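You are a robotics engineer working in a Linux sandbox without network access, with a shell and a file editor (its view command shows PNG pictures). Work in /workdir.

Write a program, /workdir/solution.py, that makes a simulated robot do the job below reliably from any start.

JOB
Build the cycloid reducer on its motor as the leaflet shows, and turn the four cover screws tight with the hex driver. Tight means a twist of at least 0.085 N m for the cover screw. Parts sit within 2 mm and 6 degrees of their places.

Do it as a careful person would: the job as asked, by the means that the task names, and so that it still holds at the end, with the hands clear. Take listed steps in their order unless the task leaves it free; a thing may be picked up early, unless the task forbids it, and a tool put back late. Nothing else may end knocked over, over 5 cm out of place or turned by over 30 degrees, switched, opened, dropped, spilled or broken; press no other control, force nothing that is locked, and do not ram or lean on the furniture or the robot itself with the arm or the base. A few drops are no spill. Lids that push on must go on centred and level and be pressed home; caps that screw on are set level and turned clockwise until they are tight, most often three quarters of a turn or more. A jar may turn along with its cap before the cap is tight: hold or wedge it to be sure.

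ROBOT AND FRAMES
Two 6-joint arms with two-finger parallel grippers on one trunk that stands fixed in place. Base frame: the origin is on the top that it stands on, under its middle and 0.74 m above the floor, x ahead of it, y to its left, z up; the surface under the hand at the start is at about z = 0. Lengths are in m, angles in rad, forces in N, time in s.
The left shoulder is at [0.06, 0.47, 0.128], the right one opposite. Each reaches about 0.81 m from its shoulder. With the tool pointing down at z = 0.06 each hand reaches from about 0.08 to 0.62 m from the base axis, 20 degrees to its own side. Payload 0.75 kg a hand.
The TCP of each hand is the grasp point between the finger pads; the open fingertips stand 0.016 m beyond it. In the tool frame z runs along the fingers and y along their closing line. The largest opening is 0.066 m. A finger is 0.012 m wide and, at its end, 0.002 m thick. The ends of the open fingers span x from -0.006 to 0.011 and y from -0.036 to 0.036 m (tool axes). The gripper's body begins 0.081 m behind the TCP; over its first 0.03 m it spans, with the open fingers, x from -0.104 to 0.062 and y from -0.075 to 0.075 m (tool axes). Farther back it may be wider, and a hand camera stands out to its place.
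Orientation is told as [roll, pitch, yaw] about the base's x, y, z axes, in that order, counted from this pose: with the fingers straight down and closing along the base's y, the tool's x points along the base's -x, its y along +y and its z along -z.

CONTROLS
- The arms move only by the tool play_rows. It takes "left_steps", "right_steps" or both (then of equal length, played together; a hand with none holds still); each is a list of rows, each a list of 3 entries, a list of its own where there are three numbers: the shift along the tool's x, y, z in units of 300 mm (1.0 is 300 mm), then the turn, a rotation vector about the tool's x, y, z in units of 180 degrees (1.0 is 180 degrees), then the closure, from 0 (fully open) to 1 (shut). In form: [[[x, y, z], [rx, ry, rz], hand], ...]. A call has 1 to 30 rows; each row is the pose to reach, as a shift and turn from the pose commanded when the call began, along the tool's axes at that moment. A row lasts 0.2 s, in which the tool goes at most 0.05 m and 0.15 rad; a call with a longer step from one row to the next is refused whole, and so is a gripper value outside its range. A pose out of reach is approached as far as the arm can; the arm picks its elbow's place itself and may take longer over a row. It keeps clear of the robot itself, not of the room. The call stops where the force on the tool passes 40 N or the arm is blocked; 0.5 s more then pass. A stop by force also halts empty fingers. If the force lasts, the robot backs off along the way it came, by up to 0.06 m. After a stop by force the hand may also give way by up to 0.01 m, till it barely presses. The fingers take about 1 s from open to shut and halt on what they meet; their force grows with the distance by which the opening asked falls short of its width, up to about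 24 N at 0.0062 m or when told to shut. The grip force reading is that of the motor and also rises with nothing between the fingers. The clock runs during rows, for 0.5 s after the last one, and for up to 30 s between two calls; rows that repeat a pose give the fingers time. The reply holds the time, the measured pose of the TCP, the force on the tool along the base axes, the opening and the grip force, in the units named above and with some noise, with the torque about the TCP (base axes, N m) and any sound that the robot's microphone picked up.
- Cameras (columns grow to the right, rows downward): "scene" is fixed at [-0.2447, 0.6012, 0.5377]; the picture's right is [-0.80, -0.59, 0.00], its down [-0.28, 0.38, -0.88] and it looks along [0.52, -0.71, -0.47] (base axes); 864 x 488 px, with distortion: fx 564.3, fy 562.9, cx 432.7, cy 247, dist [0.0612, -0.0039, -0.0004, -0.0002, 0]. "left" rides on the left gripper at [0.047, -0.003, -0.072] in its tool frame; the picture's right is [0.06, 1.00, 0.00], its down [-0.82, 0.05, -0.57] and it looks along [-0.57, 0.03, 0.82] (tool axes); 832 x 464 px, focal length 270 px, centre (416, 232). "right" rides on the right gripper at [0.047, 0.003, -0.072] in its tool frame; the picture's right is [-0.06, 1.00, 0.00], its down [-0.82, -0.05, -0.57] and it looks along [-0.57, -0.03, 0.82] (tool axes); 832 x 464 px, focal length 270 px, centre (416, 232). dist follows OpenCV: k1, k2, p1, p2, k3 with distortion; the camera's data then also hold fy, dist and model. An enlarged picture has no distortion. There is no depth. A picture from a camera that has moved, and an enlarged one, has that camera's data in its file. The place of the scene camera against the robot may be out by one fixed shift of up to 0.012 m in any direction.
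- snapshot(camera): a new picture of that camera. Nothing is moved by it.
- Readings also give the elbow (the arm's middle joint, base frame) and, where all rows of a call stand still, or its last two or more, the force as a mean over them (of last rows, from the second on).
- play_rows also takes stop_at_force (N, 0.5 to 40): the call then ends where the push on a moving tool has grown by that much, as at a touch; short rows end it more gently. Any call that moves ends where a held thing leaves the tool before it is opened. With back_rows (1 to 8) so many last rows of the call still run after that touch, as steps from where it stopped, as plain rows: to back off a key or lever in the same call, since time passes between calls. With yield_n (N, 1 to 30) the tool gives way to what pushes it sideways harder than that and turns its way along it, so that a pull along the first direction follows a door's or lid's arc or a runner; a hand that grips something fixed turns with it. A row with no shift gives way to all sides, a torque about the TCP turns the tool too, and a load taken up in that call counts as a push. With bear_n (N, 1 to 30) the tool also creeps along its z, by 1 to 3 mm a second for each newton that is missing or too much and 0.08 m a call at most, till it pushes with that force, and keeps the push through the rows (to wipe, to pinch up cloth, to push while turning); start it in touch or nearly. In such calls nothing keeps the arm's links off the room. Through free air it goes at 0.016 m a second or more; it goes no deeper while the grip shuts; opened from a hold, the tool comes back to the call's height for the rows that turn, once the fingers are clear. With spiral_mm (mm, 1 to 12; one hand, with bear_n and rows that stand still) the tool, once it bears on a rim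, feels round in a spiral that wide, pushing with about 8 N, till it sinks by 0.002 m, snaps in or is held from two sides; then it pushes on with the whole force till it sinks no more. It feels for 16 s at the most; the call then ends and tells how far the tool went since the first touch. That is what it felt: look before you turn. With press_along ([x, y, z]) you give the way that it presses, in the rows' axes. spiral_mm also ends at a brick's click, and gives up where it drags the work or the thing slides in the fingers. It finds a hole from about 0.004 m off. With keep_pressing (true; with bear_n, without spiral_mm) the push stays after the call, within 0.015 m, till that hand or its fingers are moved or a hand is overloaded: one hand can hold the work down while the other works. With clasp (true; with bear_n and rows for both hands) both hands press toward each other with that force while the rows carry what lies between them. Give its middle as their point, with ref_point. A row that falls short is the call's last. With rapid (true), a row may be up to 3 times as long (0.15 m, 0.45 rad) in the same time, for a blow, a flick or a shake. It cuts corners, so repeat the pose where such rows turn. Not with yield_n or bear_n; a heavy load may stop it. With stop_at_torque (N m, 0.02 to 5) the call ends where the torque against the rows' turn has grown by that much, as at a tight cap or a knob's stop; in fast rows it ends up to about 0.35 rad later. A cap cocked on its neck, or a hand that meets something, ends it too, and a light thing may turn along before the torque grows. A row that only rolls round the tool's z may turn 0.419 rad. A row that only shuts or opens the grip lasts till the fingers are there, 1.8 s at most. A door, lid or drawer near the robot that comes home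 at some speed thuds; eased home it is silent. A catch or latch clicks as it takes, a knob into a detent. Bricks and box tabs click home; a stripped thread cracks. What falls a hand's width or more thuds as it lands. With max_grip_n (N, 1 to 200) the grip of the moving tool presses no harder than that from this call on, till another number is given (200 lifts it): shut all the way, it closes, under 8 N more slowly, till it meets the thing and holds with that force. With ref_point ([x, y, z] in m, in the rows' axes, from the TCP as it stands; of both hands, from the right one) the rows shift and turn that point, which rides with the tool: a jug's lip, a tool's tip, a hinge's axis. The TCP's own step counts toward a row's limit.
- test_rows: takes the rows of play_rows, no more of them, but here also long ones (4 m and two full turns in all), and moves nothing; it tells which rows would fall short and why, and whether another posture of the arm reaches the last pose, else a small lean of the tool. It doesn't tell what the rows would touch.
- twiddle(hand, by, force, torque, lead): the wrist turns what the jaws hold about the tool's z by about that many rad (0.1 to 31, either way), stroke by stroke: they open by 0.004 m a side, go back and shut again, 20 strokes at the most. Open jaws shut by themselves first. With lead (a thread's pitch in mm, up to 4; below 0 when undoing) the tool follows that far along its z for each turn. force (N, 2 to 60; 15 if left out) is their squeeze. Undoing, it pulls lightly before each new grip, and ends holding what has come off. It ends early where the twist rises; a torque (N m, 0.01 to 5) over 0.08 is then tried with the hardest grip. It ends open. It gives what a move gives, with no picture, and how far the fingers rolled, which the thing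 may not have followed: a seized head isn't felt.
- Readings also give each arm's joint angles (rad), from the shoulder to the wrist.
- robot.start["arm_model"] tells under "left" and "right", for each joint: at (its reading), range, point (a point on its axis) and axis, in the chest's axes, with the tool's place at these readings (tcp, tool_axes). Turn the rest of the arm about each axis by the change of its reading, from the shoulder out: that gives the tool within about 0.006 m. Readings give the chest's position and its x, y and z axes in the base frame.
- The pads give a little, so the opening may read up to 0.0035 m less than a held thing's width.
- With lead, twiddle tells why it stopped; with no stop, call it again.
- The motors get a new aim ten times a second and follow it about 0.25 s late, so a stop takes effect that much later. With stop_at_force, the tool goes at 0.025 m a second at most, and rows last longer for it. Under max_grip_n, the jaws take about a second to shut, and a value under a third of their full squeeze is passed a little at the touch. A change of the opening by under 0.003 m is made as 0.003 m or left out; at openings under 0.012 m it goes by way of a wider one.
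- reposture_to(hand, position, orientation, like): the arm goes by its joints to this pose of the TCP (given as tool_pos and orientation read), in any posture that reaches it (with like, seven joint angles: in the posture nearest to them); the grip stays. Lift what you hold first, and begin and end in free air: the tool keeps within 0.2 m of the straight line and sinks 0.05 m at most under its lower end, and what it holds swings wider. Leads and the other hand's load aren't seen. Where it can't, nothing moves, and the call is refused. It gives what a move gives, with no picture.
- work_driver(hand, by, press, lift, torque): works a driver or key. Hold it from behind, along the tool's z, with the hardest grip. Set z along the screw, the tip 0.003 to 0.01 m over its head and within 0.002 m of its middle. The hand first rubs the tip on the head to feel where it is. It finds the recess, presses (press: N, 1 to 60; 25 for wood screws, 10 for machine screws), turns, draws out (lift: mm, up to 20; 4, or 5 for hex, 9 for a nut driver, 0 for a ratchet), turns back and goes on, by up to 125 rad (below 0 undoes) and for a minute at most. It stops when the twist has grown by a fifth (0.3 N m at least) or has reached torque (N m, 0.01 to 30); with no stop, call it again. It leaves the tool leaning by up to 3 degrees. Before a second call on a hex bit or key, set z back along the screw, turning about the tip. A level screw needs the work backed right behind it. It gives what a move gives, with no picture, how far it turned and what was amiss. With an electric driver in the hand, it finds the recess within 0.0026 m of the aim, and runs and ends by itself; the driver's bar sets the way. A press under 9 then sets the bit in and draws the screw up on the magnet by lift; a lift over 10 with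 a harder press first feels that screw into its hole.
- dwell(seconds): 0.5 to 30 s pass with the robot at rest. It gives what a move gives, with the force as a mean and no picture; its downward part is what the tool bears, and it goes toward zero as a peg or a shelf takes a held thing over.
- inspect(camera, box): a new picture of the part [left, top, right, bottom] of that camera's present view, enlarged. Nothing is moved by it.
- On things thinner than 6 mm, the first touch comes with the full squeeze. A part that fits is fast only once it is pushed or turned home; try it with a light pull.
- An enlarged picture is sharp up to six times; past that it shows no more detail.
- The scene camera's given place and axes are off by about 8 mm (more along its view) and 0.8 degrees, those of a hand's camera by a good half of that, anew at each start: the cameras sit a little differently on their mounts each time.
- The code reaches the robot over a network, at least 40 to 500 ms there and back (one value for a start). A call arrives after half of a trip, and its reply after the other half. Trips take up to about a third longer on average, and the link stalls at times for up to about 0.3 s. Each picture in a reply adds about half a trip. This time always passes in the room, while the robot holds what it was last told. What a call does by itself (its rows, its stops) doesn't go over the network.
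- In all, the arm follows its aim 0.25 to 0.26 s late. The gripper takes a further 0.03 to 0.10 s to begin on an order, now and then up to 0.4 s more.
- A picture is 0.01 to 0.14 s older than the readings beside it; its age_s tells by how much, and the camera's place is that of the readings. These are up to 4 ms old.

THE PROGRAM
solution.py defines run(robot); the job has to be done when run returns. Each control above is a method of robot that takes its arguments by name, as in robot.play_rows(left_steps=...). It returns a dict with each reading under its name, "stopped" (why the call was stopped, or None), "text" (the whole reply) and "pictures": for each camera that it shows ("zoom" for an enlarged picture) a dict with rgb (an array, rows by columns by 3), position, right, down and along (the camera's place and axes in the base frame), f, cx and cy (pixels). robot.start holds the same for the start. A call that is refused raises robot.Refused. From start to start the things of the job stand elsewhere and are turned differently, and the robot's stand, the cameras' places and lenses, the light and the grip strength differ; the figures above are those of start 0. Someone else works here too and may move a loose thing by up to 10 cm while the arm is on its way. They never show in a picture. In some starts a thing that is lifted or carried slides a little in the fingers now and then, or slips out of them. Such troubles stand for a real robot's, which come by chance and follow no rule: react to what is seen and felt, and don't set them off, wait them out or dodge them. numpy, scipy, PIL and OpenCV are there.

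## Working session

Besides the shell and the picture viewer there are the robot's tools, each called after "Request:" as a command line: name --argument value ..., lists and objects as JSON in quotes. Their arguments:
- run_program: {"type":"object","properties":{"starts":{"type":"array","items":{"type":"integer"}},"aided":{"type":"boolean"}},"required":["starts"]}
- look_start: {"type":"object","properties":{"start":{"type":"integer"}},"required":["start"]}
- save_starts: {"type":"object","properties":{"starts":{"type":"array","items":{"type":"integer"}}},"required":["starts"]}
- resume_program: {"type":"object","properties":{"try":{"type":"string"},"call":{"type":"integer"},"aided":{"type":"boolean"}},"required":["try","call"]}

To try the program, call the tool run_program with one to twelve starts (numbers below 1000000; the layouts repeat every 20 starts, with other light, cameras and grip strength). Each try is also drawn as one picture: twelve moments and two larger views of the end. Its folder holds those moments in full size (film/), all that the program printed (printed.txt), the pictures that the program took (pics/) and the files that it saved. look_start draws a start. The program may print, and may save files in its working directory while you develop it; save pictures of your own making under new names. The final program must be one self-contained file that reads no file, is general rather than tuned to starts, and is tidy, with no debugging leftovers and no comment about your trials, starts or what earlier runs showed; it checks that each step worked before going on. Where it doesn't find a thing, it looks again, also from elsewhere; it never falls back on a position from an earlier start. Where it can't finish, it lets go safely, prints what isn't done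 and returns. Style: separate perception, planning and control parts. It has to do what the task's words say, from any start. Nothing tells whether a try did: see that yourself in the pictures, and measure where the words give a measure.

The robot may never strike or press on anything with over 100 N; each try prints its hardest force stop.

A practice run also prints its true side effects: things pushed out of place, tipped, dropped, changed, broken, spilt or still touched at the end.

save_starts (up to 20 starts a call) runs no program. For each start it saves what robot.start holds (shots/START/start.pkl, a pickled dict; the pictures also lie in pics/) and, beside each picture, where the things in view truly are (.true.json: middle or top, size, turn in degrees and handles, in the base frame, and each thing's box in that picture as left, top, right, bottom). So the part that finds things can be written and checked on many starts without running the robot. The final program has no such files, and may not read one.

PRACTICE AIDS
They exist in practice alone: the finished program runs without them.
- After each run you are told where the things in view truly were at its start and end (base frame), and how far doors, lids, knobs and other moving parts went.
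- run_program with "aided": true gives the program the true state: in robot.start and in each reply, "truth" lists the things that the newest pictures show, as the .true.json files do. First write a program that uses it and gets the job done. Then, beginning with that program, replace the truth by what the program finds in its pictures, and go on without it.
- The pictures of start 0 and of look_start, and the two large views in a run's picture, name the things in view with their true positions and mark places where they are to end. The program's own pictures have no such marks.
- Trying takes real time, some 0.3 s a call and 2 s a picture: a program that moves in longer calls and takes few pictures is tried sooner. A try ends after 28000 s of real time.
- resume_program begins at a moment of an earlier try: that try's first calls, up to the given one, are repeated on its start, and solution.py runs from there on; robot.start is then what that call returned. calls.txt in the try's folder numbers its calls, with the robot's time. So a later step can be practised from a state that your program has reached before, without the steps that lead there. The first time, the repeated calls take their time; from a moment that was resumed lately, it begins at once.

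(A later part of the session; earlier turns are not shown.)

```bash
cd /workdir && cat src/c1_parts.py src/c3_fit.py
```

```text
# ======================================================================================
# Perception: the parts of the kit.  The motor's frame lies on its plate, x toward the first pin.
# ======================================================================================

PLATE_HEIGHT = 0.060
PINS = [44 * level(k * 2 * math.pi / 7)[:2] for k in range(7)]
POSTS = [np.array([52.0 * a, 52.0 * b]) for a, b in ((1, 1), (-1, 1), (-1, -1), (1, -1))]


def motor_shape():
    shape = Shape(1.3).cylinder(3, 16, 26).ring(3, 26).ring(2, 27).solid(4, 0, 16)
    for turn in range(4):
        shape.path(np.array([[62.75, -44, 0], [62.75, 44, 0]]) @ rot_z(turn * math.pi / 2))
    for at in PINS:
        shape.ring(3, 0, at).cylinder(3, 0, 20, at).ring(3, 20, at).ring(2, 21, at).solid(2, 19, 21, at)
    for at in POSTS:
        shape.cylinder(9, 0, 25.6, at).solid(6.25, 25, 28, at)
        shape.ring(9, 25.6, at).ring(6.25, 28, at).ring(4.1, 29, at).ring(3.1, 28, at)
    return shape


def roller_shape():
    return Shape(0.6).cylinder(7, 0.8, 15.2).ring(7, 0.8).ring(7, 15.2).ring(6.2, 16).ring(4, 16).ring(3.2, 15.2)


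def cam_shape():
    """x points from the cam's middle away from its bore."""
    shape = Shape(0.6).cylinder(12, 0.3, 16.7).ring(12, 0.3).ring(11.9, 17)
    return shape.ring(5.55, 17, (-3, 0), (-2.37, 2.37)).path([[-7, -3.7, 17], [-7, 3.7, 17]])


def disc_shape():
    """x points at a lobe."""
    turn = np.linspace(0, 2 * math.pi, 241)
    middle, outward = (44 * np.exp(1j * turn) + k * 3 * np.exp(7j * turn) for k in (1, 7))
    rim = middle - 7.5 * outward / np.abs(outward)
    shape = Shape(1.2).cylinder(16, 7.6, 15.9).ring(16, 15.9).ring(12.2, 15.9).solid(33.4, 0, 7.6)
    for height in (0, 7.6):
        shape.path(np.column_stack([rim.real, rim.imag, np.full(len(rim), height)]))
    for way in (level(k * math.pi / 3)[:2] for k in range(6)):
        shape.ring(6.55, 7.6, 24.5 * way).solid(10.4, 0, 7.6, 29 * way)
    return shape


def flange_shape():
    """x points at a pin."""
    shape = Shape(1.0).solid(29.7, 16.5, 21.3).ring(29.7, 16.5).ring(29.7, 21.3)
    shape.cylinder(12.45, 21.3, 49).ring(12.45, 49).ring(11.45, 50).ring(4.3, 50)
    for k in range(6):
        shape.cylinder(3, 0.5, 16.5, 24.5 * level(k * math.pi / 3)[:2])
    return shape


def bearing_shape():
    return Shape(1.0).cylinder(21, 0.5, 11.4).ring(21, 11.4).ring(18.6, 12).ring(14.75, 12).ring(12.7, 11.6)


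def cover_shape():
    """The arms lie on the diagonals, as the posts do."""
    shape = Shape(1.5).cylinder(25, 6.7, 19.8).ring(25, 19.9).ring(22.15, 20)
    for at in POSTS:
        way = heading(at)
        shape.ring(3.4, 6.7, at).ring(10.3, 6.7, at, (way - 1.5, way + 1.5))
        for share in np.linspace(0.4, 1, 6):
            shape.solid(10.2, 0, 6.7, share * at)
        for side in (-1, 1):
            shape.path(np.array([[30, side * 12.25, 6.7], [73, side * 10.3, 6.7]]) @ rot_z(-way))
    return shape


def screw_shape():
    """z runs from the tip to the head."""
    shape = Shape(0.4, 0.8, True).cylinder(2.72, 1, 16).solid(2.35, 0, 1).ring(2.35, 0)
    return shape.cylinder(4.85, 16, 21.5).solid(4.6, 21, 21.6).ring(4.85, 16).ring(4.6, 21.6)


def head_shape():
    """What shows of a screw in its hole."""
    return Shape(0.4).cylinder(4.9, 16.2, 21.4).ring(4.9, 21.4).ring(3.28, 22).ring(4.9, 16.2)


def held_screw_shape():
    """What shows of a screw from as near as the fingers hold it."""
    return head_shape().cylinder(2.75, 0.5, 16).ring(2.75, 0.5)


def driver_shape():
    """z runs from the tip to the handle, x through a corner of the handle and of the bit."""
    shape = Shape(1.0).solid(13.2, 66, 122).solid(8.4, 60, 125.6).solid(5.6, 52, 60).solid(2.45, 0.7, 52)
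    corners = np.array([level(k * math.pi / 3) for k in range(7)])
    for radius, height in ((11.1, 126), (15.4, 122.4), (15.4, 66.5), (6.8, 52), (2.1, 0)):
        shape.path(radius * corners + height * UP)
    for corner in corners[:6]:
        shape.path([radius * corner + height * UP for radius, height in ((6.8, 52), (9.4, 61), (15.4, 66.5), (15.4, 122))])
        shape.path([2.89 * corner + height * UP for height in (0.8, 51)])
    return shape


def slab(low, high, radius, half=(0, 0), at=(0, 0), turn=0.0):
    """An upright block with rounded corners, from mm: its middle as a pose, its half sizes and its rounding."""
    return pose(np.array([*at, (low + high) / 2]) * MM, rot_z(turn)), np.array([*half, (high - low) / 2]) * MM, radius * MM


def slab_points(slabs):
    """Points on the lower and upper rims of these slabs."""
    rim = np.array([level(k * math.pi / 6) for k in range(12)]).round(9)
    return np.vstack([apply(middle, rim * radius + np.sign(rim) * half * (share, share, 0) + end * half * UP)
                      for middle, half, radius in slabs for end in (-1, 1)
                      for share in ((1, 0.75, 0.5) if half[0] else (1,))])


class Kind:
    """What is known of one kind of part; lengths are given in mm and angles in degrees.

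    period is the turn after which it looks the same (0 for a round thing).  The fingers take it where it is
    width across: a standing one with their tips at floor, a lying one at hold.  tilts are those at which it rests.
    """

    def __init__(self, name, count, shape, slabs, period, width, floor, hold=0, tilts=(0,)):
        self.name, self.count, self.shape, self.slabs, self.period = name, count, shape, slabs, period * DEG
        self.width, self.floor, self.hold, self.tilts = width * MM, floor * MM, hold * MM, np.array(tilts) * DEG
        self.points = slab_points(slabs)
        self.height = self.points[:, 2].max()
        self.middle = self.height / 2 * UP
        self.size = np.linalg.norm(self.points - self.middle, axis=1).max()
        self.grain = 0.6 * MM if self.size < 0.025 else 1.2 * MM

    def resting(self, place, yaw, tilt):
        """Its pose with its middle over a place on a level surface."""
        rotation = rot_z(yaw) @ rot_y(tilt)
        lowest = (self.points @ rotation.T)[:, 2].min()
        return pose(place - (rotation @ self.middle) * (1, 1, 0) - lowest * UP, rotation)

    def turns(self):
        """The turns about its axis that make no difference."""
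        return [pose(rotation=rot_z(turn)) for turn in np.arange(0, 6.2, self.period or 15 * DEG)]


ROLLER = Kind("roller", 7, roller_shape(), [slab(0, 16, 7)], 0, 14, 4.5, 11, (0, 90))
CAM = Kind("cam", 1, cam_shape(), [slab(0, 17, 12)], 360, 24, 6, 12)
DISC = Kind("disc", 1, disc_shape(), [slab(0, 7.6, 39.5), slab(0, 16.6, 16)], 60, 32, 9.6)
FLANGE = Kind("flange", 1, flange_shape(), [slab(0, 21.3, 30), slab(0, 50, 12.5)], 60, 25, 31, 40)
BEARING = Kind("bearing", 1, bearing_shape(), [slab(0, 12, 21)], 0, 42, 3)
COVER = Kind("cover", 1, cover_shape(), [slab(0, 6.8, 11.5, (72.5, 0), turn=k * math.pi / 4) for k in (1, 3)]
             + [slab(0, 6.8, 27.5), slab(0, 20, 25)], 90, 50, 9.5)
SCREW = Kind("screw", 4, screw_shape(), [slab(0.5, 16, 3), slab(16, 22, 5)], 0, 10, 16.8, 18.4, (81.5, 180))
DRIVER = Kind("driver", 1, driver_shape(), [slab(0, 55, 3), slab(52, 66, 9), slab(66, 126, 15.4)], 60, 26.7, 76, 92)
PARTS = [ROLLER, CAM, DISC, FLANGE, BEARING, COVER, SCREW]


# ======================================================================================
# Perception: the exact pose of one thing in a close view
# ======================================================================================


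def spans(width, step):
    """Values about zero, at most step apart, that cover this width."""
    return np.linspace(-width / 2, width / 2, 1 + 2 * math.ceil(width / 2 / step))


def fit_fingers(view, hand, opening):
    view.blocked[:] = 0
    guesses = [shifted(hand, depth * unit(hand[:3, 3] - view.camera[:3, 3])) for depth in spans(0.024, 0.004)]
    return locate(view, finger_shape(opening), guesses, 0.02, [0.006] * 3 + [0.009] * 3, 0.7 * MM, 4)


def fit_motor(view, shape, guess, reach, sweep):
    """The bare motor.  Only its pins tell its quarter turns apart, so each quarter of the sweep gets its own fit."""
    sight, fits = unit(guess[:3, 3] - view.camera[:3, 3]), []
    for turns in np.array_split(spans(sweep, 0.06), math.ceil(sweep / 1.6)):
        guesses = [shifted(guess, depth * sight) @ pose(rotation=rot_z(turn))
                   for turn in turns for depth in spans(0.8 * reach, 0.01)]
        fits.append(locate(view, shape, guesses, reach, [0.02] * 3 + [0.1] * 3, 1.5 * MM + reach / 80, 5))
    return max(fits, key=lambda fit: fit.share)


def fit_resting(view, kind, placement, reach, sweep=0.0):
    """A thing that rests near this pose, turned by up to half the sweep about the vertical."""
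    middle = apply(placement, kind.middle)
    turns = sweep > 0 or (kind is not FLANGE and (kind.period > 0 or abs(placement[2, 2]) < 0.9))
    guesses = [turned(placement, middle, turn * UP) for turn in spans(sweep, 8 * DEG)]
    spread = [0.005, 0.005, 0.002, 0.005, 0.005, 0.1 if turns else 0.001]
    return locate(view, kind.shape, guesses, reach, spread, kind.grain, frame=pose(middle))


def fit_fallen(view, kind, placement, reach):
    """A thing that rests near this place in any of the ways that it can."""
    place = np.array([*apply(placement, kind.middle)[:2], apply(placement, kind.points)[:, 2].min()])
    fits = []
    for tilt in kind.tilts:
        sweep = 2 * math.pi if 0.1 < tilt < 3.0 else kind.period
        fits.append(fit_resting(view, kind, kind.resting(place, heading(placement[:3, 0]), tilt), reach, sweep))
        if fits[-1].share > 0.75:
            break
    return max(fits, key=lambda fit: fit.share)


def fit_held(view, kind, hand, held, play=1.0):
    """A thing between the fingers: it can slide along them and turn about their closing line."""
    pads = hand @ pose(HANDLE_PAD if kind is DRIVER else PAD)
    guesses = [shifted(turned(hand @ held, pads[:3, 3], turn * hand[:3, 1]), depth * hand[:3, 2])
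               for turn in spans(0.3 * (play - 1), 0.08) for depth in spans(0.008 * (play - 1), 0.004)]
    spread = [0.001, 0.0005, 0.001, 0.025, 0.04, 0.02] if kind is DRIVER else [0.002, 0.0007, 0.002, 0.025, 0.06, 0.025]
    if kind is SCREW:
        view.blocked[:] = 0
        guesses = [turned(guess, pads[:3, 3], turn * hand[:3, 1]) for guess in guesses for turn in spans(0.1, 0.05)]
        return locate(view, held_screw_shape(), guesses, 0.003 * play, spread, 0.3 * MM, 6, pads)
    return locate(view, kind.shape, guesses, 0.003 * play, spread, kind.grain, frame=pads)


def fit_assembly(view, shape, motor):
    return locate(view, shape, [motor], 0.003, [0.002, 0.002, 0.002, 0.01, 0.01, 0.01], keep=2)


def fit_seated(view, kind, seat, heights, play=0.0004):
    """A thing that is on its seat's axis, within play, but perhaps not down."""
    shape = head_shape() if kind is SCREW else kind.shape
    spread, frame = [play, play, 0.003, 0.02, 0.02, 0.08 if kind.period else 0.001], shifted(seat, kind.middle)
    return max((fit_edges([view], shape, shifted(seat, height * UP), spread, (1.4, 1.0, 0.7, 0.5, 0.35, 0.3), frame)
                for height in heights), key=lambda fit: fit.share)
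```

```bash
cd /workdir && cat src/b_vision.py src/h_fit.py src/z_run.py
```

```text
# ======================================================================================
# Perception: pictures, edge models and their fit
# ======================================================================================


class View:
    """One picture, with the pose of its camera (x right, y down, z along the view)."""

    def __init__(self, picture):
        self.rgb = picture["rgb"]
        self.height, self.width = self.rgb.shape[:2]
        self.f = float(picture["f"])
        self.middle = np.array([picture["cx"], picture["cy"]], float)
        left, _, right = np.linalg.svd(np.column_stack([picture[k] for k in ("right", "down", "along")]))
        self.camera = pose(picture["position"], left @ right)
        self.blocked = np.zeros((self.height, self.width), np.uint8)
        self._blurred = {}

    def pixels(self, in_camera):
        return self.middle + self.f * in_camera[..., :2] / np.maximum(in_camera[..., 2:], 1e-4)

    def project(self, points):
        return self.pixels(apply(inverse(self.camera), points))

    def ray(self, pixels):
        flat = (np.asarray(pixels, float) - self.middle) / self.f
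        return np.concatenate([flat, np.ones_like(flat[..., :1])], -1) @ self.camera[:3, :3].T

    def on_level(self, pixels, height):
        """Where the rays through pixels meet the level plane at this height."""
        ray, eye = self.ray(pixels), self.camera[:3, 3]
        return eye + ray * (height - eye[2]) / np.minimum(ray[..., 2:], -1e-3)

    def shows(self, pixels, margin=3):
        x, y = np.atleast_2d(pixels).T
        inside = (x > margin) & (x < self.width - margin) & (y > margin) & (y < self.height - margin)
        inside[inside] = self.blocked[y[inside].astype(int), x[inside].astype(int)] == 0
        return inside

    def block(self, pixels, grow=0):
        """Leaves the convex hull of these pixels out of all fits."""
        hull = cv2.convexHull(np.clip(pixels, -2e4, 2e4).astype(np.int32))
        cv2.fillConvexPoly(self.blocked, hull, 1)
        if grow >= 1:
            cv2.polylines(self.blocked, [hull], True, 1, int(2 * grow))

    def colours(self):
        return colour_masks(self)

    def blurred(self, sigma):
        key = round(2 * math.log2(sigma))
        if key not in self._blurred:
            tone = np.sqrt(self.rgb.astype(np.float32) + 12) * 22
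            self._blurred[key] = cv2.GaussianBlur(tone, (0, 0), 2 ** (key / 2))
        return self._blurred[key]

    def sample(self, pixels, sigma=0.7):
        at = (pixels - 0.5).astype(np.float32)
        return cv2.remap(self.blurred(sigma), at[..., 0], at[..., 1], cv2.INTER_LINEAR, borderMode=cv2.BORDER_REPLICATE)


class Shape:
    """The edges of a thing in its own frame, and upright cylinders that may hide them.  Given in mm.

    Its edges are true within rough.  Of a black thing only the outline shows.
    """

    def __init__(self, spacing=1.0, rough=0.3, black=False):
        self.spacing, self.rough, self.black = spacing, rough, black
        self.points, self.tangents = np.zeros((0, 3)), np.zeros((0, 3))
        self.walls, self.solids = [], []

    def path(self, corners):
        corners = np.asarray(corners, float)
        run = np.r_[0, np.cumsum(np.linalg.norm(np.diff(corners, axis=0), axis=1))]
        count = max(2, round(run[-1] / self.spacing))
        at = (np.arange(count) + 0.5) * run[-1] / count
        points, ahead, behind = (np.column_stack([np.interp(at + step, run, c) for c in corners.T])
                                 for step in (0, 0.2, -0.2))
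        self.points = np.vstack([self.points, points * MM])
        self.tangents = np.vstack([self.tangents, (ahead - behind) / 0.4])
        return self

    def ring(self, radius, z, at=(0, 0), arc=(0, 2 * math.pi)):
        angles = np.linspace(*arc, 121)
        return self.path(np.column_stack([at[0] + radius * np.cos(angles), at[1] + radius * np.sin(angles),
                                          np.full(121, z)]))

    def solid(self, radius, low, high, at=(0, 0)):
        self.solids.append(np.array([*at, radius, low, high]) * MM)
        return self

    def cylinder(self, radius, low, high, at=(0, 0)):
        self.walls.append(np.array([*at, radius, low, high]) * MM)
        return self.solid(radius, low, high, at)

    def add(self, other, placement):
        """Takes in another shape that stands upright at this pose."""
        self.points = np.vstack([self.points, apply(placement, other.points)])
        self.tangents = np.vstack([self.tangents, other.tangents @ placement[:3, :3].T])
        for mine, theirs in ((self.walls, other.walls), (self.solids, other.solids)):
            for x, y, radius, low, high in theirs:
                foot = apply(placement, [x, y, low])
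                mine.append(np.array([foot[0], foot[1], radius, foot[2], foot[2] + high - low]))
        return self

    def hides(self, points, eye):
        """For each point, whether a solid lies between it and the eye (one for all, or one for each)."""
        if not self.solids or not len(points):
            return np.zeros(len(points), bool)
        x, y, radius, low, high = np.array(self.solids).T[:, :, None]
        slack = 0.1 * MM
        way = eye - points
        rise = np.where(np.abs(way[:, 2]) < 1e-9, 1e-9, way[:, 2])
        a, b = (low + slack - points[:, 2]) / rise, (high - slack - points[:, 2]) / rise
        enter, leave = np.maximum(np.minimum(a, b), 0), np.minimum(np.maximum(a, b), 1)
        dx, dy = points[:, 0] - x, points[:, 1] - y
        nearest = -(dx * way[:, 0] + dy * way[:, 1]) / (way[:, 0] ** 2 + way[:, 1] ** 2 + 1e-12)
        nearest = np.minimum(np.maximum(nearest, enter), leave)
        gap = np.hypot(dx + nearest * way[:, 0], dy + nearest * way[:, 1])
        return ((leave > enter) & (gap < radius - slack)).any(0)

    def edges(self, eye):
        """Points and tangents of the edges and outlines that an eye at this place can see."""
        points, tangents = [self.points], [self.tangents]
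        for x, y, radius, low, high in self.walls:
            way = eye[:2] - (x, y)
            if norm(way) > 1.5 * radius:
                heights = np.arange(low + 0.7 * MM, high - 0.4 * MM, self.spacing * MM)
                for side in (-1, 1):
                    rim = (x, y, 0) + radius * level(heading(way) + side * math.acos(radius / norm(way)))
                    points.append(rim + heights[:, None] * UP)
                    tangents.append(np.tile(UP, (len(heights), 1)))
        points, tangents = np.vstack(points), np.vstack(tangents)
        seen = ~self.hides(points, eye)
        if self.black:
            seen &= ~self.hides(points, 2 * points - eye)
        return points[seen], tangents[seen]


def visible_edges(view, shape, placement):
    """The shape's edge points that the view shows, with their pixels and normals."""
    local = inverse(view.camera) @ placement
    points, tangents = shape.edges(inverse(local)[:3, 3])
    pixels = view.pixels(apply(local, points))
    seen = view.shows(pixels) & (apply(local, points)[:, 2] > 0.02)
    points, pixels = points[seen], pixels[seen]
    along = view.pixels(apply(local, points + 0.1 * MM * tangents[seen])) - pixels
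    along /= np.linalg.norm(along, axis=1, keepdims=True) + 1e-12
    return points, pixels, along[:, ::-1] * (-1, 1)


def nearest_edges(view, pixels, normals, reach):
    """For each pixel, how far along its normal the likeliest edge lies (nan where there is none)."""
    step = max(0.7, reach / 5)
    offsets = np.arange(-7, 8) * step
    line = pixels[:, None] + offsets[:, None] * normals[:, None]
    along = (normals[:, ::-1] * (-1.5, 1.5))[:, None]
    profile = sum(view.sample(line + k * along, step) for k in (-1, 0, 1)) / 3
    slope = np.linalg.norm(profile[:, 2:] - profile[:, :-2], axis=2)
    before, here, after = slope[:, :-2], slope[:, 1:-1], slope[:, 2:]
    offsets = offsets[2:-2]
    peak = (here >= before) & (here > after) & (here > 5)
    merit = peak * np.sqrt(here) * np.exp(-(offsets / reach) ** 2)
    pick = np.arange(len(pixels)), merit.argmax(1)
    fine = 0.5 * (before[pick] - after[pick]) / np.minimum(before[pick] - 2 * here[pick] + after[pick], -1e-6)
    return np.where(merit[pick] > 0, offsets[pick[1]] + step * fine, np.nan)


class Fit:
    """A fitted pose, the share of its edges that were found, and the information in it (own frame)."""

    def __init__(self, placement, share=0.0, count=0, information=None):
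        self.pose, self.share, self.count = placement, share, count
        self.information = np.zeros((6, 6)) if information is None else information


def fit_edges(views, shape, start, spread, reaches=(2.0, 1.4, 1.0, 0.7, 0.5, 0.35, 0.3), frame=None):
    """Moves the shape from start till its edges lie on those in the views.

    spread tells how far it may shift along, and turn about, the axes of a frame (by default those of the base);
    reaches are the distances (mm) over which the edges are sought, round by round.
    """
    placement, local = start, inverse(pose(start[:3, 3]) if frame is None else frame) @ start
    turn = local[:3, :3]
    scaled = np.block([[turn, np.cross(local[:3, 3], turn.T).T], [0 * turn, turn]]) / np.array(spread)[:, None]
    stiffness = scaled.T @ scaled
    for reach in reaches:
        rows, gaps, noises, count = [], [], [], 0
        for view in views:
            points, pixels, normals = visible_edges(view, shape, placement)
            if not len(points):
                continue
            local = inverse(view.camera) @ placement
            in_camera = apply(local, points)
            per_mm = view.f * MM / np.median(in_camera[:, 2])
            found = nearest_edges(view, pixels, normals, max(reach * per_mm, 1.6))
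            slant = -(normals * in_camera[:, :2]).sum(1) / in_camera[:, 2]
            pull = (np.column_stack([normals, slant]) * view.f / in_camera[:, 2:]) @ local[:3, :3]
            keep = ~np.isnan(found)
            rows.append(np.hstack([pull, np.cross(points, pull)])[keep])
            gaps.append(found[keep])
            noises.append(np.full(keep.sum(), max(reach * per_mm / 3.5, 0.45)))
            count += len(points)
        if sum(map(len, gaps)) < 10:
            return Fit(placement)
        noise = np.concatenate(noises)
        rows, gaps = np.vstack(rows) / noise[:, None], np.concatenate(gaps) / noise
        strayed, step = pose_twist(inverse(start) @ placement), np.zeros(6)
        for width in (3.0, 2.0, 1.5, 1.0, 1.0, 1.0):
            weight = 0.15 / (1 + ((gaps - rows @ step) / width) ** 2)
            information = rows.T @ (rows * weight[:, None])
            step = np.linalg.solve(information + stiffness, rows.T @ (weight * gaps) - stiffness @ strayed)
        placement = placement @ twist_pose(step)
    return Fit(placement, float((np.abs(gaps - rows @ step) < 1.6).sum() / count), count, information)


def search_edges(view, shape, guesses, reach, grain, keep, level):
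    """The best few poses among the guesses, each slid across the view by up to reach."""
    eye = view.camera[:3, 3]
    depth = apply(inverse(view.camera), guesses[0][:3, 3])[2]
    shrink = max(1.0, grain * view.f / depth)
    size = round(view.width / shrink), round(view.height / shrink)
    small = cv2.resize(view.blurred(0.7), size, interpolation=cv2.INTER_AREA)
    gx, gy = (cv2.Sobel(small, cv2.CV_32F, *order) / 4 for order in ((1, 0), (0, 1)))
    free = cv2.resize(view.blocked, size, interpolation=cv2.INTER_NEAREST) == 0
    slope = np.sqrt((gx * gx + gy * gy).sum(2))
    strength = slope / (slope + 12) * free
    doubled = np.arctan2(2 * (gx * gy).sum(2), (gx * gx - gy * gy).sum(2))
    span = max(1, round(reach * view.f / depth / shrink))
    maps = [np.pad(cv2.GaussianBlur(strength * np.cos(doubled - k * math.pi / 4), (0, 0), 0.7), span)
            for k in range(8)]
    results = []
    for guess in guesses:
        _, pixels, normals = visible_edges(view, shape, guess)
        stride = max(1, len(pixels) // 400)
        cells = (pixels[::stride] * size / (view.width, view.height)).astype(int)
        kinds = np.round(np.arctan2(normals[::stride, 1], normals[::stride, 0]) / (math.pi / 8)).astype(int) % 8
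        score = np.zeros((2 * span + 1, 2 * span + 1), np.float32)
        for (x, y), kind in zip(cells, kinds):
            score += maps[kind][y:y + 2 * span + 1, x:x + 2 * span + 1]
        for _ in range(2):
            y, x = np.unravel_index(score.argmax(), score.shape)
            old = view.project(guess[:3, 3])
            new = old + (np.array([x, y]) - span) * shrink
            place = view.on_level(new, guess[2, 3]) if level else eye + unit(view.ray(new)) * norm(guess[:3, 3] - eye)
            results.append((score[y, x] / (len(cells) + 20), pose(place, guess[:3, :3])))
            score[max(0, y - 2):y + 3, max(0, x - 2):x + 3] = -np.inf
    return [placement for _, placement in sorted(results, key=lambda item: -item[0])[:keep]]


def locate(view, shape, guesses, reach, spread, grain=1.0 * MM, keep=3, frame=None, level=False):
    """Searches round the guesses, at their height if level is set, and returns the best fit."""
    starts = search_edges(view, shape, guesses, reach, grain, keep, level)
    reaches = np.geomspace(2.5 * grain / MM, shape.rough, 8)
    return max((fit_edges([view], shape, start, spread, reaches, frame) for start in starts), key=lambda fit: fit.share)


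# ======================================================================================
# Control: taking, setting down and fitting
# ======================================================================================


class Fitter:
    """Moves things with the fingers."""

    def __init__(self, cell, scout):
        self.cell, self.scene, self.scout = cell, cell.scene, scout

    def take(self, arm, thing, grasp):
        kind, opening = thing.kind, grasp.width + PLAY
        clear = apply(thing.pose, kind.points)[:, 2].max() - apply(thing.pose @ grasp.hand, TIP_CORNERS)[:, 2].min() + 0.003
        hover = max(HOVER, clear + 0.014)
        arm.grip(opening)
        self.cell.go(arm, arm.posture(shifted(thing.pose @ grasp.hand, hover * UP)))
        fit = fit_resting(arm.look(thing.middle, kind.size + 0.008), kind, thing.pose, 0.005)
        if fit.share < 0.5:
            raise Trouble("the %s is not under the fingers" % kind.name)
        thing.pose = fit.pose
        hand = thing.pose @ grasp.hand
        arm.sink(hand, clear)
        if arm.lower(hand, 0.001 if kind is SCREW else 0.0) > 0.004:
            raise Trouble("the fingers met something above the %s" % kind.name)
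        held = inverse(arm.hand) @ thing.pose
        arm.grip(0)
        if not -0.0035 < arm.opening - grasp.width < 0.0025:
            raise Trouble("the fingers missed the %s" % kind.name)
        arm.load, arm.held = thing, shifted(held, (0, inverse(grasp.hand)[1, 3] - held[1, 3], 0))
        arm.rise(hover)

    def release(self, arm):
        """Eases the push, lets the load go where it is, and draws back."""
        sought = arm.chain.true_hand(arm.sought)
        arm.glide(shifted(sought, max(arm.hand[2, 3] - sought[2, 3] - 0.0007, 0) * UP))
        thing, arm.load = arm.load, None
        thing.pose = arm.hand @ arm.held
        arm.grip(arm.opening + PLAY)
        tips = apply(arm.hand, TIP_CORNERS)[:, 2].min()
        arm.rise(max(HOVER, apply(thing.pose, thing.kind.points)[:, 2].max() - tips + 0.015))

    def set_down(self, arm, target):
        """Sets the load down on the bench in this pose."""
        thing, hand = arm.load, target @ inverse(arm.held)
        self.cell.go(arm, arm.posture(shifted(hand, HOVER * UP)))
        arm.sink(hand, 0.006)
        arm.lower(hand, 0.002)
        self.release(arm)
        thing.pose = target

    @staticmethod
    def coax(arm, hand, slack):
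        """Lowers the load to this pose of the hand, circling where it catches; tells whether it got there."""
        efforts, beyond = ((), 0.002) if arm.load.kind is SCREW else (((0.0025, 5), (0.003, 8)), 0.0)
        left, tries = arm.lower(hand, beyond), 0
        while left > slack and tries < len(efforts):
            before, left, tries = left, arm.circle(hand, arm.held[:3, 3], *efforts[tries]), tries + 1
            if before - left > 0.002:
                left, tries = arm.lower(hand), 0
        return left <= slack

    def insert(self, arm, find_target, entry, slack):
        """Lowers the load into a seat, trying round about where it does not go in; gives the seat's pose."""
        for miss in MISSES:
            self.scout.check_hold(arm)
            target = find_target()
            hand = shifted(target, miss) @ inverse(arm.held)
            arm.sink(hand, entry + 0.003)
            if self.coax(arm, hand, slack):
                return target
            arm.glide(shifted(hand, (entry + CLEAR) * UP))
        raise Trouble("the %s does not go in" % arm.load.kind.name)

    @staticmethod
    def press_on(arm, seat):
        """Centres the ring in the fingers on the end of its shaft and pushes it down."""
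        hand = seat @ inverse(arm.held)
        arm.circle(hand, arm.held[:3, 3], 0.002, 6)
        arm.push(hand, arm.held[:3, 3], 28)

    def press_home(self, thing, seat):
        """Pushes a ring down its shaft with both fingertips; gives the arm that did it."""
        plan = self.cell.planner(thing).press(seat)
        if plan.arm is None:
            raise Trouble("no arm can press the %s" % thing.kind.name)
        arm, left = plan.arm, thing.pose[2, 3] - seat[2, 3]
        self.cell.go(arm, arm.posture(shifted(plan.target @ plan.grasp.hand, (left + HOVER) * UP)))
        arm.grip(plan.grasp.width)
        seen = fit_seated(arm.look(thing.middle, 0.03), thing.kind, seat, [left], 0.002)
        hand = pose([*seen.pose[:2, 3], seat[2, 3]], plan.target[:3, :3]) @ plan.grasp.hand
        arm.sink(hand, left + 0.004)
        arm.lower(hand)
        arm.push(hand, TIP_CORNERS.mean(0), 32)
        arm.glide(shifted(hand, (arm.height_over(hand) + HOVER) * UP), 0.005)
        return arm

    def check_seat(self, arm, thing, seat, heights):
        """Measures a part that was let go over its seat; gives how far it stands above it."""
        fit = fit_seated(arm.look(apply(seat, thing.kind.middle), thing.kind.size + 0.012), thing.kind, seat, heights)
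        if fit.share < 0.4 or angle_between(fit.pose[:3, 2], seat[:3, 2]) > 5 * DEG:
            raise Trouble("the %s is not on its seat" % thing.kind.name)
        thing.pose = fit.pose
        return fit.pose[2, 3] - seat[2, 3]

    def fetch(self, seat):
        """Takes up a part for this seat, by way of better places on the bench if need be; gives its target."""
        motor = self.scene.fixtures["motor"]
        target, rise = motor @ seat.pose, seat.entry + CLEAR
        plans = [(self.cell.planner(thing).direct(target, rise), thing) for thing in self.scene.loose(seat.kind)]
        plan, thing = min(plans, key=lambda pair: (not pair[1].on_motor, pair[0].cost))
        for _ in range(4):
            arms = sorted(self.cell.arms, key=lambda arm: (arm is not plan.arm, norm(arm.chain.shoulder - thing.middle)))
            self.scout.observe(arms, thing)
            plan, final = self.cell.planner(thing).plan(target, rise)
            if plan.arm is None:
                break
            self.take(plan.arm, thing, plan.grasp)
            if final:
                self.cell.go(plan.arm, plan.arm.posture(shifted(plan.target, rise * UP) @ inverse(plan.arm.held)))
                return plan.arm, inverse(motor) @ plan.target
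            self.set_down(plan.arm, plan.target)
        raise Trouble("no way to bring the %s to its seat" % seat.kind.name)

    def fit(self, seat):
        """Brings a part to its seat and makes sure that it is home."""
        arm, place = self.fetch(seat)
        thing = arm.load
        home = self.insert(arm, lambda: self.scout.sight(arm, place), seat.entry, seat.slack)
        if seat.kind is BEARING:
            self.press_on(arm, home)
        self.release(arm)
        height = self.check_seat(arm, thing, home, np.arange(0, seat.slack + 0.002, 0.002))
        for _ in range(3):
            if seat.kind is BEARING and height > 0.001:
                height = self.check_seat(self.press_home(thing, home), thing, home, np.arange(0, height + 0.002, 0.002))
        if height > 0.0015:
            raise Trouble("the %s stands %.0f mm above its seat" % (seat.kind.name, height / MM))
        twist = heading((inverse(home) @ thing.pose)[:3, 0]) if seat.kind.period else 0.0
        thing.pose, thing.seated = self.scene.fixtures["motor"] @ seat.pose @ pose(rotation=rot_z(twist)), True


# ======================================================================================
# The job
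# ======================================================================================


class Job:
    def __init__(self, robot):
        self.robot, self.cell = robot, Cell(robot)
        self.scene, self.scout = self.cell.scene, Scout(self.cell)
        self.fitter = Fitter(self.cell, self.scout)
        self.driver = Driver(self.cell, self.scout, self.fitter)
        self.unsure = False

    def persist(self, step, tries):
        """Runs a step; after trouble it backs off and tries again."""
        for _ in range(tries):
            try:
                return step()
            except (Trouble, self.robot.Refused) as trouble:
                print("Trying again, since", trouble)
                with contextlib.suppress(Trouble, self.robot.Refused):
                    self.back_off()
        raise Trouble("too many tries")

    def back_off(self):
        """Remembers where it went wrong, and lifts the hand off whatever it touches."""
        arm, self.unsure = self.cell.active, True
        self.cell.setbacks.append((arm, arm.hand))
        if arm.load and arm.opening < 0.6 * arm.load.kind.width:
            self.scene.things.remove(arm.load)
            arm.load = None
        if not arm.load:
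            arm.grip(max(arm.opening, FULL_OPENING * (1 - arm.closure)) + PLAY * (arm.closure == 1))
        if arm.hand[2, 3] < 0.25:
            arm.rise(HOVER)

    def empty_hands(self):
        for arm in self.cell.arms:
            if arm is self.driver.arm:
                self.driver.stow()
            elif arm.load:
                plan = self.cell.planner(arm.load).put_away(arm)
                if plan.arm is None:
                    raise Trouble("no place to set the %s down" % arm.load.kind.name)
                self.fitter.set_down(arm, plan.target)

    def fit_next(self, kind):
        self.empty_hands()
        if self.unsure or not self.scene.loose(kind):
            self.scene.find_parts(self.scout.views(self.scout.survey()))
            self.unsure = False
        if not self.scene.loose(kind):
            raise Trouble("no %s is to be seen" % kind.name)
        self.fitter.fit(self.scene.next_seat(kind))

    def build(self):
        self.persist(self.scout.get_bearings, 3)
        for kind in PARTS:
            while len(self.scene.seated(kind)) < kind.count:
                self.cell.setbacks.clear()
                self.persist(lambda: self.fit_next(kind), 10)
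        screws = [screw for screw in self.scene.seated(SCREW) if not screw.tight]
        while screws:
            self.persist(lambda: self.driver.tighten(screws), 6)
            screws.pop(0)

    def leave(self):
        self.empty_hands()
        for arm in sorted(self.cell.arms, key=lambda arm: arm is not self.cell.active):
            self.cell.park(arm)

    def undone(self):
        missing = ["%d of %d %s not fitted" % (kind.count - len(self.scene.seated(kind)), kind.count, kind.name)
                   for kind in PARTS if len(self.scene.seated(kind)) < kind.count]
        slack = SCREW.count - sum(screw.tight for screw in self.scene.seated(SCREW))
        return (missing + ["%d screws not tight" % slack] * (slack > 0)
                + ["the %s still in the hand" % arm.load.kind.name for arm in self.cell.arms if arm.load])


def run(robot):
    job = Job(robot)
    with contextlib.suppress(Trouble):
        job.build()
    with contextlib.suppress(Trouble):
        job.persist(job.leave, 4)
    print("Not done: " + "; ".join(job.undone()) if job.undone() else "The reducer is built and its screws are tight.")
```

```bash
cd /workdir && cat dev.py src/e2_scene.py src/d_chain.py; cat solution.py; cat ed.py; ls runs/052_start7 runs/052_start7/fits | tail -60
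```

```text
"""dev harness: logs, overlays, resumable state"""
import os,sys,pickle,time,traceback,copy
import sol
from sol import *
from s3 import NAMES
np.set_printoptions(linewidth=200,suppress=True,precision=1)
def mmdeg(t): return np.round(np.asarray(t)*[1000,1000,1000,57.3,57.3,57.3],1)
G=dict(calls=0,t=0,truth=[],n=0,depth=0,t0=time.time(),reply=None,trouble=0)
def log(*a):
    with open('log.txt','a') as f: print('[%d %.0fs]'%(G['calls'],G['t'])+' '*G['depth'],*a,file=f)
class Spy:
    def __init__(s,r): s.r=r;s.start=r.start;s.Refused=r.Refused
    def __getattr__(s,k):
        if k.startswith('__'): raise AttributeError(k)
        def f(**kw):
            G['calls']+=1;r=getattr(s.r,k)(**kw);G['t']=r.get('time',G['t'])
            if 'truth' in r and r.get('pictures'): G['truth']=r['truth']
            if 'left_force' in r: G['reply']=r
            x=[l for l in r['text'].split('\n') if l and not l.startswith(('stops so far','time','left_','right_','chest','left joints','right joints'))]
            if x and k!='inspect': log('TEXT',k,' | '.join(x)[:300])
            return r
        return f
def overlay(view,shape,T,im=None,col=(255,0,255),r=12):
    im=view.rgb[...,::-1].copy() if im is None else im
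    cs,_=cv2.findContours(view.blocked,cv2.RETR_LIST,cv2.CHAIN_APPROX_SIMPLE);cv2.drawContours(im,cs,-1,(0,160,255),1)
    _,px,_=visible_edges(view,shape,T)
    for u in px: cv2.circle(im,tuple(np.round((u-0.5)*16).astype(int).tolist()),r,col,-1,cv2.LINE_AA,4)
    return im
def vstate(s):
    d={k:v for k,v in s.__dict__.items() if k not in('colours','_blurred','rgb','blocked')}
    d['jpg']=cv2.imencode('.jpg',s.rgb,[1,97,cv2.IMWRITE_JPEG_SAMPLING_FACTOR,cv2.IMWRITE_JPEG_SAMPLING_FACTOR_444])[1];d['png']=cv2.imencode('.png',s.blocked)[1];return d
def vload(s,d):
    s.__dict__.update(d);s.rgb=cv2.imdecode(s.__dict__.pop('jpg'),1);s.blocked=cv2.imdecode(s.__dict__.pop('png'),0);s._blurred={}
View.__getstate__=vstate;View.__setstate__=vload
def kind_named(n): return getattr(sol,n.upper())
Kind.__reduce__=lambda s:(kind_named,(s.name,))
def terr(kind,T):
    c=apply(T,kind.middle);ts=[t for t in G['truth'] if NAMES.get(t['name'])==kind.name]
    if not ts: return ''
    t=min(ts,key=lambda t:norm(c-t['centre']));s='true-err %s'%((c-t['centre'])*1000)
    if kind.period and kind is not DRIVER: s+=' yaw %.1f'%(wrap(heading(T[:3,0])-(t['yaw']+{'cam':0,'cover':0}.get(kind.name,30))*DEG,kind.period)/DEG)
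    return s+' tilt %s'%t['tilt']
nest=[0]
def spyfit(name,describe):
    old=getattr(sol,name)
    def f(*a,**kw):
        nest[0]+=1;t=time.process_time()
        try: r=old(*a,**kw)
        finally: nest[0]-=1
        if nest[0]==0:
            G['n']+=1;view,shape,guess,kind=describe(*a);os.makedirs('fits',exist_ok=True);fn='fits/%03d_%s%s'%(G['n'],name[4:],'_'+kind.name if kind else '')
            cv2.imwrite(fn+'.jpg',overlay(view,shape,r.pose));pickle.dump((name,a,kw,r.pose,G['truth']),open(fn+'.pkl','wb'))
            c=kind.middle if kind else np.zeros(3)
            log(fn[5:],'%.2f/%d'%(r.share,r.count),mmdeg(difference(r.pose@pose(c),guess@pose(c))),terr(kind,r.pose) if kind else '','%.1fs'%(time.process_time()-t))
        return r
    setattr(sol,name,f)
def spy(cls,name,before=None,after=None):
    old=getattr(cls,name)
    def f(*a,**kw):
        if before: log(name,before(*a,**kw))
        G['depth']+=1
        try: r=old(*a,**kw)
        finally: G['depth']-=1
        if after: log(name,'->',after(r,*a,**kw))
        return r
    setattr(cls,name,f)
def force(A): return 'F%s'%G['reply'][A.side+'_force']
def lean(H): return 'lean %.0f'%(math.acos(min(1,-H[2,2]))/DEG)
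def install():
    spyfit('fit_fingers',lambda v,h,o:(v,finger_shape(o),h,None))
    spyfit('fit_motor',lambda v,s,g,*r:(v,s,g,None))
    spyfit('fit_resting',lambda v,k,p,*a:(v,k.shape,p,k))
    spyfit('fit_fallen',lambda v,k,p,*a:(v,k.shape,p,k))
    spyfit('fit_held',lambda v,k,h,g,*a:(v,held_screw_shape() if k is SCREW else k.shape,h@g,k))
    spyfit('fit_assembly',lambda v,s,m,*a:(v,s,m,None))
    spyfit('fit_seated',lambda v,k,s,*a:(v,head_shape() if k is SCREW else k.shape,s,k))
    spy(Arm,'sink',after=lambda r,A,H,h:'%s trim %s'%(mmdeg(difference(A.hand,shifted(H,h*UP))),A.trim[:3]*1000))
    spy(Arm,'lower',after=lambda r,A,H,*a:'%s %s'%(mmdeg(difference(A.hand,H)),force(A)))
    spy(Arm,'circle',after=lambda r,A,H,*a:'%s %s %s'%(mmdeg(difference(A.hand,H)),force(A),a[1:]))
    spy(Arm,'push',after=lambda r,A,H,*a:'%s %s'%(mmdeg(difference(A.hand,H)),force(A)))
    spy(Fitter,'take',lambda s,A,t,g:'%s %s at %s %s cost %.1f'%(A.side,t.kind.name,np.round(t.middle*1000),lean(t.pose@g.hand),g.cost),lambda r,s,A,*a:'w %.1f'%(A.opening*1000))
    spy(Fitter,'set_down',lambda s,A,T:T[:3,3]*1000)
    spy(Fitter,'insert',lambda s,A,*a:'%s %s'%(A.side,lean(A.hand)))
    spy(Fitter,'press_home',lambda s,t,*a:'',lambda r,*a:r.side)
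    spy(Fitter,'fit',lambda s,seat:'===== %s %d'%(seat.kind.name,len(s.scene.seated(seat.kind))))
    spy(Scene,'find_parts',after=lambda r,s,v:'%s'%{k.name:len(s.loose(k)) for k in PARTS if s.loose(k)})
    spy(Scene,'find_fixtures',after=lambda r,s,v:'%s %s'%(r,{k:(np.round(p[:2,3]*1000).tolist(),round(heading(p[:3,0])/DEG)) for k,p in s.fixtures.items()}))
    spy(Driver,'stroke',after=lambda r,s,top,a,b,*x:'%.0f>%.0f tip %s %s end %.0f %s top %.1f held %s T %s'%(a/DEG,b/DEG,(r.tip-top)*1000,r.engaged,r.yaw/DEG,'STOP'*r.stopped,top[2]*1000,mmdeg(pose_twist(inverse(s.first_hold)@s.arm.held))[[0,1,2,4]],[t['foot_top_z'][1] for t in G['truth'] if t['name']=='cover screw' and norm(np.array(t['centre'][:2])-top[:2])<.018]))
    spy(Driver,'stow',lambda s:'')
    spy(Driver,'tighten',lambda s,sc:'===== %d left'%len(sc))
    old=Job.back_off
    def back_off(s):
        G['trouble']+=1;log('TROUBLE',repr(sys.exc_info()[1]));
        if G['trouble']>G.get('max_trouble',99): raise SystemExit_()
        return old(s)
    Job.back_off=back_off
    oldp=Job.persist
    def persist(s,step,tries):
        r=s.robot;s.robot=None
        for A in s.cell.arms: A.robot=None
        pickle.dump((s,G['n']),open('state_%d.pkl'%G['calls'],'wb'));s.robot=r
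        for A in s.cell.arms: A.robot=r
        if G.get('until') and G['until'](s): raise SystemExit_()
        return oldp(s,step,tries)
    Job.persist=persist
class SystemExit_(Exception): pass
def go(robot,state=None,body=None,**kw):
    G.update(kw);install();robot=Spy(robot)
    try:
        if state is None: sol.run(robot)
        else:
            job,G['n']=pickle.load(open(state,'rb'));job.robot=robot
            for A in job.cell.arms: A.robot=robot
            G['calls']=int(state.split('_')[-1][:-4])
            if body: body(job)
            else:
                Scout.get_bearings=lambda s:None;Job.__new__=lambda c,*a:job if a else object.__new__(c);Job.__init__=lambda s,r:None
                sol.run(robot)
    except SystemExit_: print('stopped by dev')
    except Exception: log(traceback.format_exc());print(traceback.format_exc()[-600:])
    print('calls',G['calls'],'sim %.0f'%G['t'],'real %.0f'%(time.time()-G['t0']),'troubles',G['trouble'])
# ======================================================================================
# Planning: what stands where
# ======================================================================================

MOTOR_SLABS = ([slab(-60, -49, 2, (84, 64)), slab(-49, 0, 8, (55, 55)), slab(0, 16, 5), slab(0, 27, 3)]
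               + [slab(0, 21, 3, at=at) for at in PINS] + [slab(0, 29, 9, at=at) for at in POSTS])
RACK_SLABS = [slab(0, 16, 0, (80, 12)), slab(0, 4, 0, (91, 12))]
STAND_SLABS = [slab(0, 45, 0, (18, 18)), slab(0, 4, 0, (31, 18))]
LEAFLET_SLABS = [(pose([0.094, 0, 0.121], rot_y(28.5 * DEG)), np.array([0.025, 0.218, 0.154]), 0.0),
                 slab(0, 120, 0, (60, 218), (135, 0))]
UNKNOWN_SLABS = [slab(0, 150, 0, (400, 600), (400, 0)), slab(0, 280, 0, (140, 600), (700, 0))]
ROBOT_SLABS = ([slab(0, 44, 50), slab(0, 102, 36), (pose([-0.093, 0, 0.4], rot_y(-0.3)), np.array([0, 0, 0.33]), 0.02)]
               + [slab(0, high, radius, at=(60, y)) for high, radius in ((24, 110), (104, 86), (155, 54)) for y in (-470, 470)])


STAND_DEPTH = 0.041
TIGHT_HEIGHT = 0.0167

# A part's place in the motor's frame.  It may first meet something at entry above there,
# and the fingers have to bring it to within slack.
Seat = collections.namedtuple("Seat", "kind pose entry slack", defaults=(0.0025,))


def placed(slabs, placement):
    return [(placement @ middle, half, radius) for middle, half, radius in slabs]


class Thing:
    def __init__(self, kind, placement, seated=False):
        self.kind, self.pose, self.seated, self.tight = kind, placement, seated, False

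    @property
    def middle(self):
        return apply(self.pose, self.kind.middle)

    @property
    def top(self):
        return apply(self.pose, self.kind.height * UP)

    @property
    def on_motor(self):
        return self.middle[2] > PLATE_HEIGHT


class Scene:
    """The fixtures, by name, and the loose and the fitted things."""

    SLABS = {"motor": MOTOR_SLABS, "rack": RACK_SLABS, "stand": STAND_SLABS, "leaflet": LEAFLET_SLABS,
             "unknown": UNKNOWN_SLABS}

    def __init__(self):
        self.fixtures, self.things, self.tool = {"unknown": pose()}, [], None

    def seated(self, kind):
        return [thing for thing in self.things if thing.kind is kind and thing.seated]

    def loose(self, kind):
        return [thing for thing in self.things if thing.kind is kind and not thing.seated]

    def obstacles(self, without=None, things=True):
        slabs = list(ROBOT_SLABS)
        for name, placement in self.fixtures.items():
            slabs += placed(self.SLABS[name], placement)
        for thing in self.things if things else ():
            if thing is not without:
                slabs += placed(thing.kind.slabs, thing.pose)
        return Obstacles(slabs)

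    def next_seat(self, kind):
        count = len(self.seated(kind))
        if kind is ROLLER:
            return Seat(kind, pose([*PINS[count] * MM, 0]), 0.021)
        if kind is CAM:
            return Seat(kind, pose([0.003, 0, 0]), 0.027)
        if kind is DISC:
            return Seat(kind, pose([0.003, 0, 0], rot_z(30 * DEG)), 0.021)
        if kind is FLANGE:
            return Seat(kind, pose(0.0005 * UP, rot_z(30 * DEG)), 0.021)
        if kind is BEARING:
            return Seat(kind, pose(0.022 * UP), 0.029, 0.031)
        if kind is COVER:
            return Seat(kind, pose(0.026 * UP), 0.025, 0.0015)
        return Seat(kind, pose([*POSTS[count] * MM, 0.023]), 0.010)

    def assembly(self):
        """The shape of the motor with what has been fitted to it, screws apart."""
        shape = motor_shape()
        for thing in self.things:
            if thing.seated and thing.kind not in (SCREW, DRIVER):
                shape.add(thing.kind.shape, inverse(self.fixtures["motor"]) @ thing.pose)
        return shape

    def find_fixtures(self, views):
        """Takes the rack, the leaflet and the driver in its stand from views of the bench; True if all were seen."""
        names = ["rack", "leaflet"]
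        found = {name: spot(views, name) for name in [*names, "driver"]}
        if not all(found.values()):
            return False
        self.fixtures.pop("unknown", None)
        self.fixtures.update({name: found[name][0][1] for name in names})
        place = found["driver"][0][1][:3, 3]
        self.fixtures["stand"] = pose(place, self.fixtures["rack"][:3, :3])
        self.tool = Thing(DRIVER, pose(place + 0.004 * UP), seated=True)
        self.things = [self.tool]
        return True

    def find_parts(self, views):
        """Replaces the loose parts by those that the views of the bench show."""
        self.things = [thing for thing in self.things if thing.seated or thing.on_motor]
        cover, fixed = self.obstacles(), self.obstacles(things=False)
        for kind in PARTS:
            missing = kind.count - sum(thing.kind is kind for thing in self.things)
            for _, found in spot(views, kind.name) if missing else ():
                point = found[:3, 3] + 0.007 * UP
                eyes = [view.camera[:3, 3] for view in views if view.shows(view.project(point))[0]]
                if missing and not all(cover.hides(point, eye) for eye in eyes):
                    self.things.append(Thing(kind, kind.resting(fixed.support(point), heading(found[:3, 0]), kind.tilts[0])))
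                    missing -= 1


# ======================================================================================
# Planning: the arm's chain of joints
# ======================================================================================


class Chain:
    """Base, shoulder, elbow, forearm roll, wrist pitch and spin, signed as they are read."""

    UPPER, FORE, HAND, BEND = 0.30585, 0.30, 0.1997, 0.196
    LOW = np.array([-3.054, -1.815, 0.035, -3.054, -1.833, -3.054])
    HIGH = np.array([3.054, 1.222, 3.107, 3.054, 2.199, 3.054])
    GIVE = np.array([0, 10.9, 10.5, 40.6, 14.9, 0]) * 1e-3
    FRICTION = np.array([2.4, 3.3, 6.7, 3.1, 3.4, 2.7]) * 1e-3
    LOAD_FRICTION = np.array([0, 0.56, 0.07, 0.2, 0.2, 0])

    def __init__(self, side):
        self.outward = 1 if side == "left" else -1
        self.shoulder = np.array([0.06, 0.47 * self.outward, 0.128])
        self.signs = np.array([-self.outward, 1, 1, -self.outward, 1, -self.outward])
        self.swivel, self.offsets, self.tip = 0.0, np.zeros(6), np.zeros(6)

    def frames(self, angles):
        """The hand's pose, and a point on each joint's axis with the direction of that axis."""
        q = np.asarray(angles) * self.signs
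        base = rot_z(q[0])
        fore = base @ rot_y(q[1] + q[2])
        rolled = fore @ rot_z(q[3])
        hand = rolled @ rot_y(q[4]) @ rot_z(q[5])
        elbow = self.shoulder + self.UPPER * (base @ rot_y(q[1] + self.BEND))[:, 2]
        wrist = elbow + self.FORE * fore[:, 2]
        points = np.array([self.shoulder, self.shoulder, elbow, wrist, wrist, wrist])
        axes = np.array([UP, base[:, 1], base[:, 1], fore[:, 2], rolled[:, 1], hand[:, 2]]) * self.signs[:, None]
        return pose(wrist + self.HAND * hand[:, 2], hand), points, axes

    def hand(self, angles):
        return self.frames(angles)[0]

    def command(self, angles, senses=0.0, press=0.0, point=(0, 0, 0)):
        """The pose to command so that the soft joints come to these angles, moving in these senses (-1 to 1),
        while this point of the hand presses straight down with a force (N)."""
        hand, points, axes = self.frames(angles)
        levers = hand[:3, 3] - points + 1.89 * (points[3] - points) - press / 2.3 * (apply(hand, point) - points)
        levers[:2] += 1.82 * (points[2] - points[:2])
        sag = self.GIVE * np.cross(axes, levers)[:, 2]
        return self.hand(angles + sag + senses * (self.FRICTION + self.LOAD_FRICTION * np.abs(sag)))

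    def angles(self, hand):
        """The joint angles for a pose of the hand, elbow up; None beyond the arm's length."""
        wrist = hand[:3, 3] - self.HAND * hand[:3, 2] - self.shoulder
        bend = (wrist @ wrist - self.UPPER ** 2 - self.FORE ** 2) / (2 * self.UPPER * self.FORE)
        if abs(bend) >= 1:
            return None
        bend, base = math.acos(bend), heading(wrist)
        lean = math.atan2(math.hypot(*wrist[:2]), wrist[2])
        lean -= math.atan2(self.FORE * math.sin(bend), self.UPPER + self.FORE * math.cos(bend))
        rest = (rot_z(base) @ rot_y(lean + bend)).T @ hand[:3, :3]
        return self.signs * [base, lean - self.BEND, bend + self.BEND, math.atan2(rest[1, 2], rest[0, 2]),
                             math.acos(min(1.0, rest[2, 2])), math.atan2(rest[2, 1], -rest[2, 0])]

    def true_frames(self, angles):
        """The frames as they really are at these readings: the arm is off by a swivel about the trunk,
        by an offset in each joint and by a twist at the fingertips."""
        hand, points, axes = self.frames(angles + self.offsets)
        swivel = rot_z(self.swivel)
        return pose(rotation=swivel) @ hand @ twist_pose(self.tip), points @ swivel.T, axes @ swivel.T

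    def true_hand(self, angles):
        return self.true_frames(angles)[0]

    def reach(self, hand):
        """The readings at which the fingers really have this pose; None where they can't."""
        angles = self.angles(pose(rotation=rot_z(-self.swivel)) @ hand @ inverse(twist_pose(self.tip)))
        return None if angles is None else angles - self.offsets


import sys,os; sys.path.insert(0,'/workdir')
import dev
def run(robot):
    S={2:580,4:647,7:526,16:523}
    n=int(os.getcwd().split('start')[-1].split('_')[0])
    dev.go(robot,state='/workdir/runs/044_start%d/state_%d.pkl'%(n,S[n]),max_trouble=3)
def sub(f,a,b,n=1):
    f='/workdir/src/'+f if not f.startswith('/') else f
    s=open(f).read(); assert a in s,(f,a); open(f,'w').write(s.replace(a,b,n))
161_held_driver.jpg
161_held_driver.pkl
162_held_driver.jpg
162_held_driver.pkl
163_held_driver.jpg
163_held_driver.pkl
164_held_driver.jpg
164_held_driver.pkl
165_held_driver.jpg
165_held_driver.pkl
166_held_driver.jpg
166_held_driver.pkl
167_held_driver.jpg
167_held_driver.pkl
168_held_driver.jpg
168_held_driver.pkl
169_held_driver.jpg
169_held_driver.pkl
170_seated_driver.jpg
170_seated_driver.pkl
171_fallen_driver.jpg
171_fallen_driver.pkl
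172_resting_driver.jpg
172_resting_driver.pkl
173_held_driver.jpg
173_held_driver.pkl
174_held_driver.jpg
174_held_driver.pkl
175_held_driver.jpg
175_held_driver.pkl
176_assembly.jpg
176_assembly.pkl
177_seated_screw.jpg
177_seated_screw.pkl
178_held_driver.jpg
178_held_driver.pkl
179_held_driver.jpg
179_held_driver.pkl
180_held_driver.jpg
180_held_driver.pkl
181_held_driver.jpg
181_held_driver.pkl
182_held_driver.jpg
182_held_driver.pkl
183_held_driver.jpg
183_held_driver.pkl
184_held_driver.jpg
184_held_driver.pkl
185_held_driver.jpg
185_held_driver.pkl
186_held_driver.jpg
186_held_driver.pkl
187_held_driver.jpg
187_held_driver.pkl
188_held_driver.jpg
188_held_driver.pkl
189_held_driver.jpg
189_held_driver.pkl
190_held_driver.jpg
190_held_driver.pkl
```

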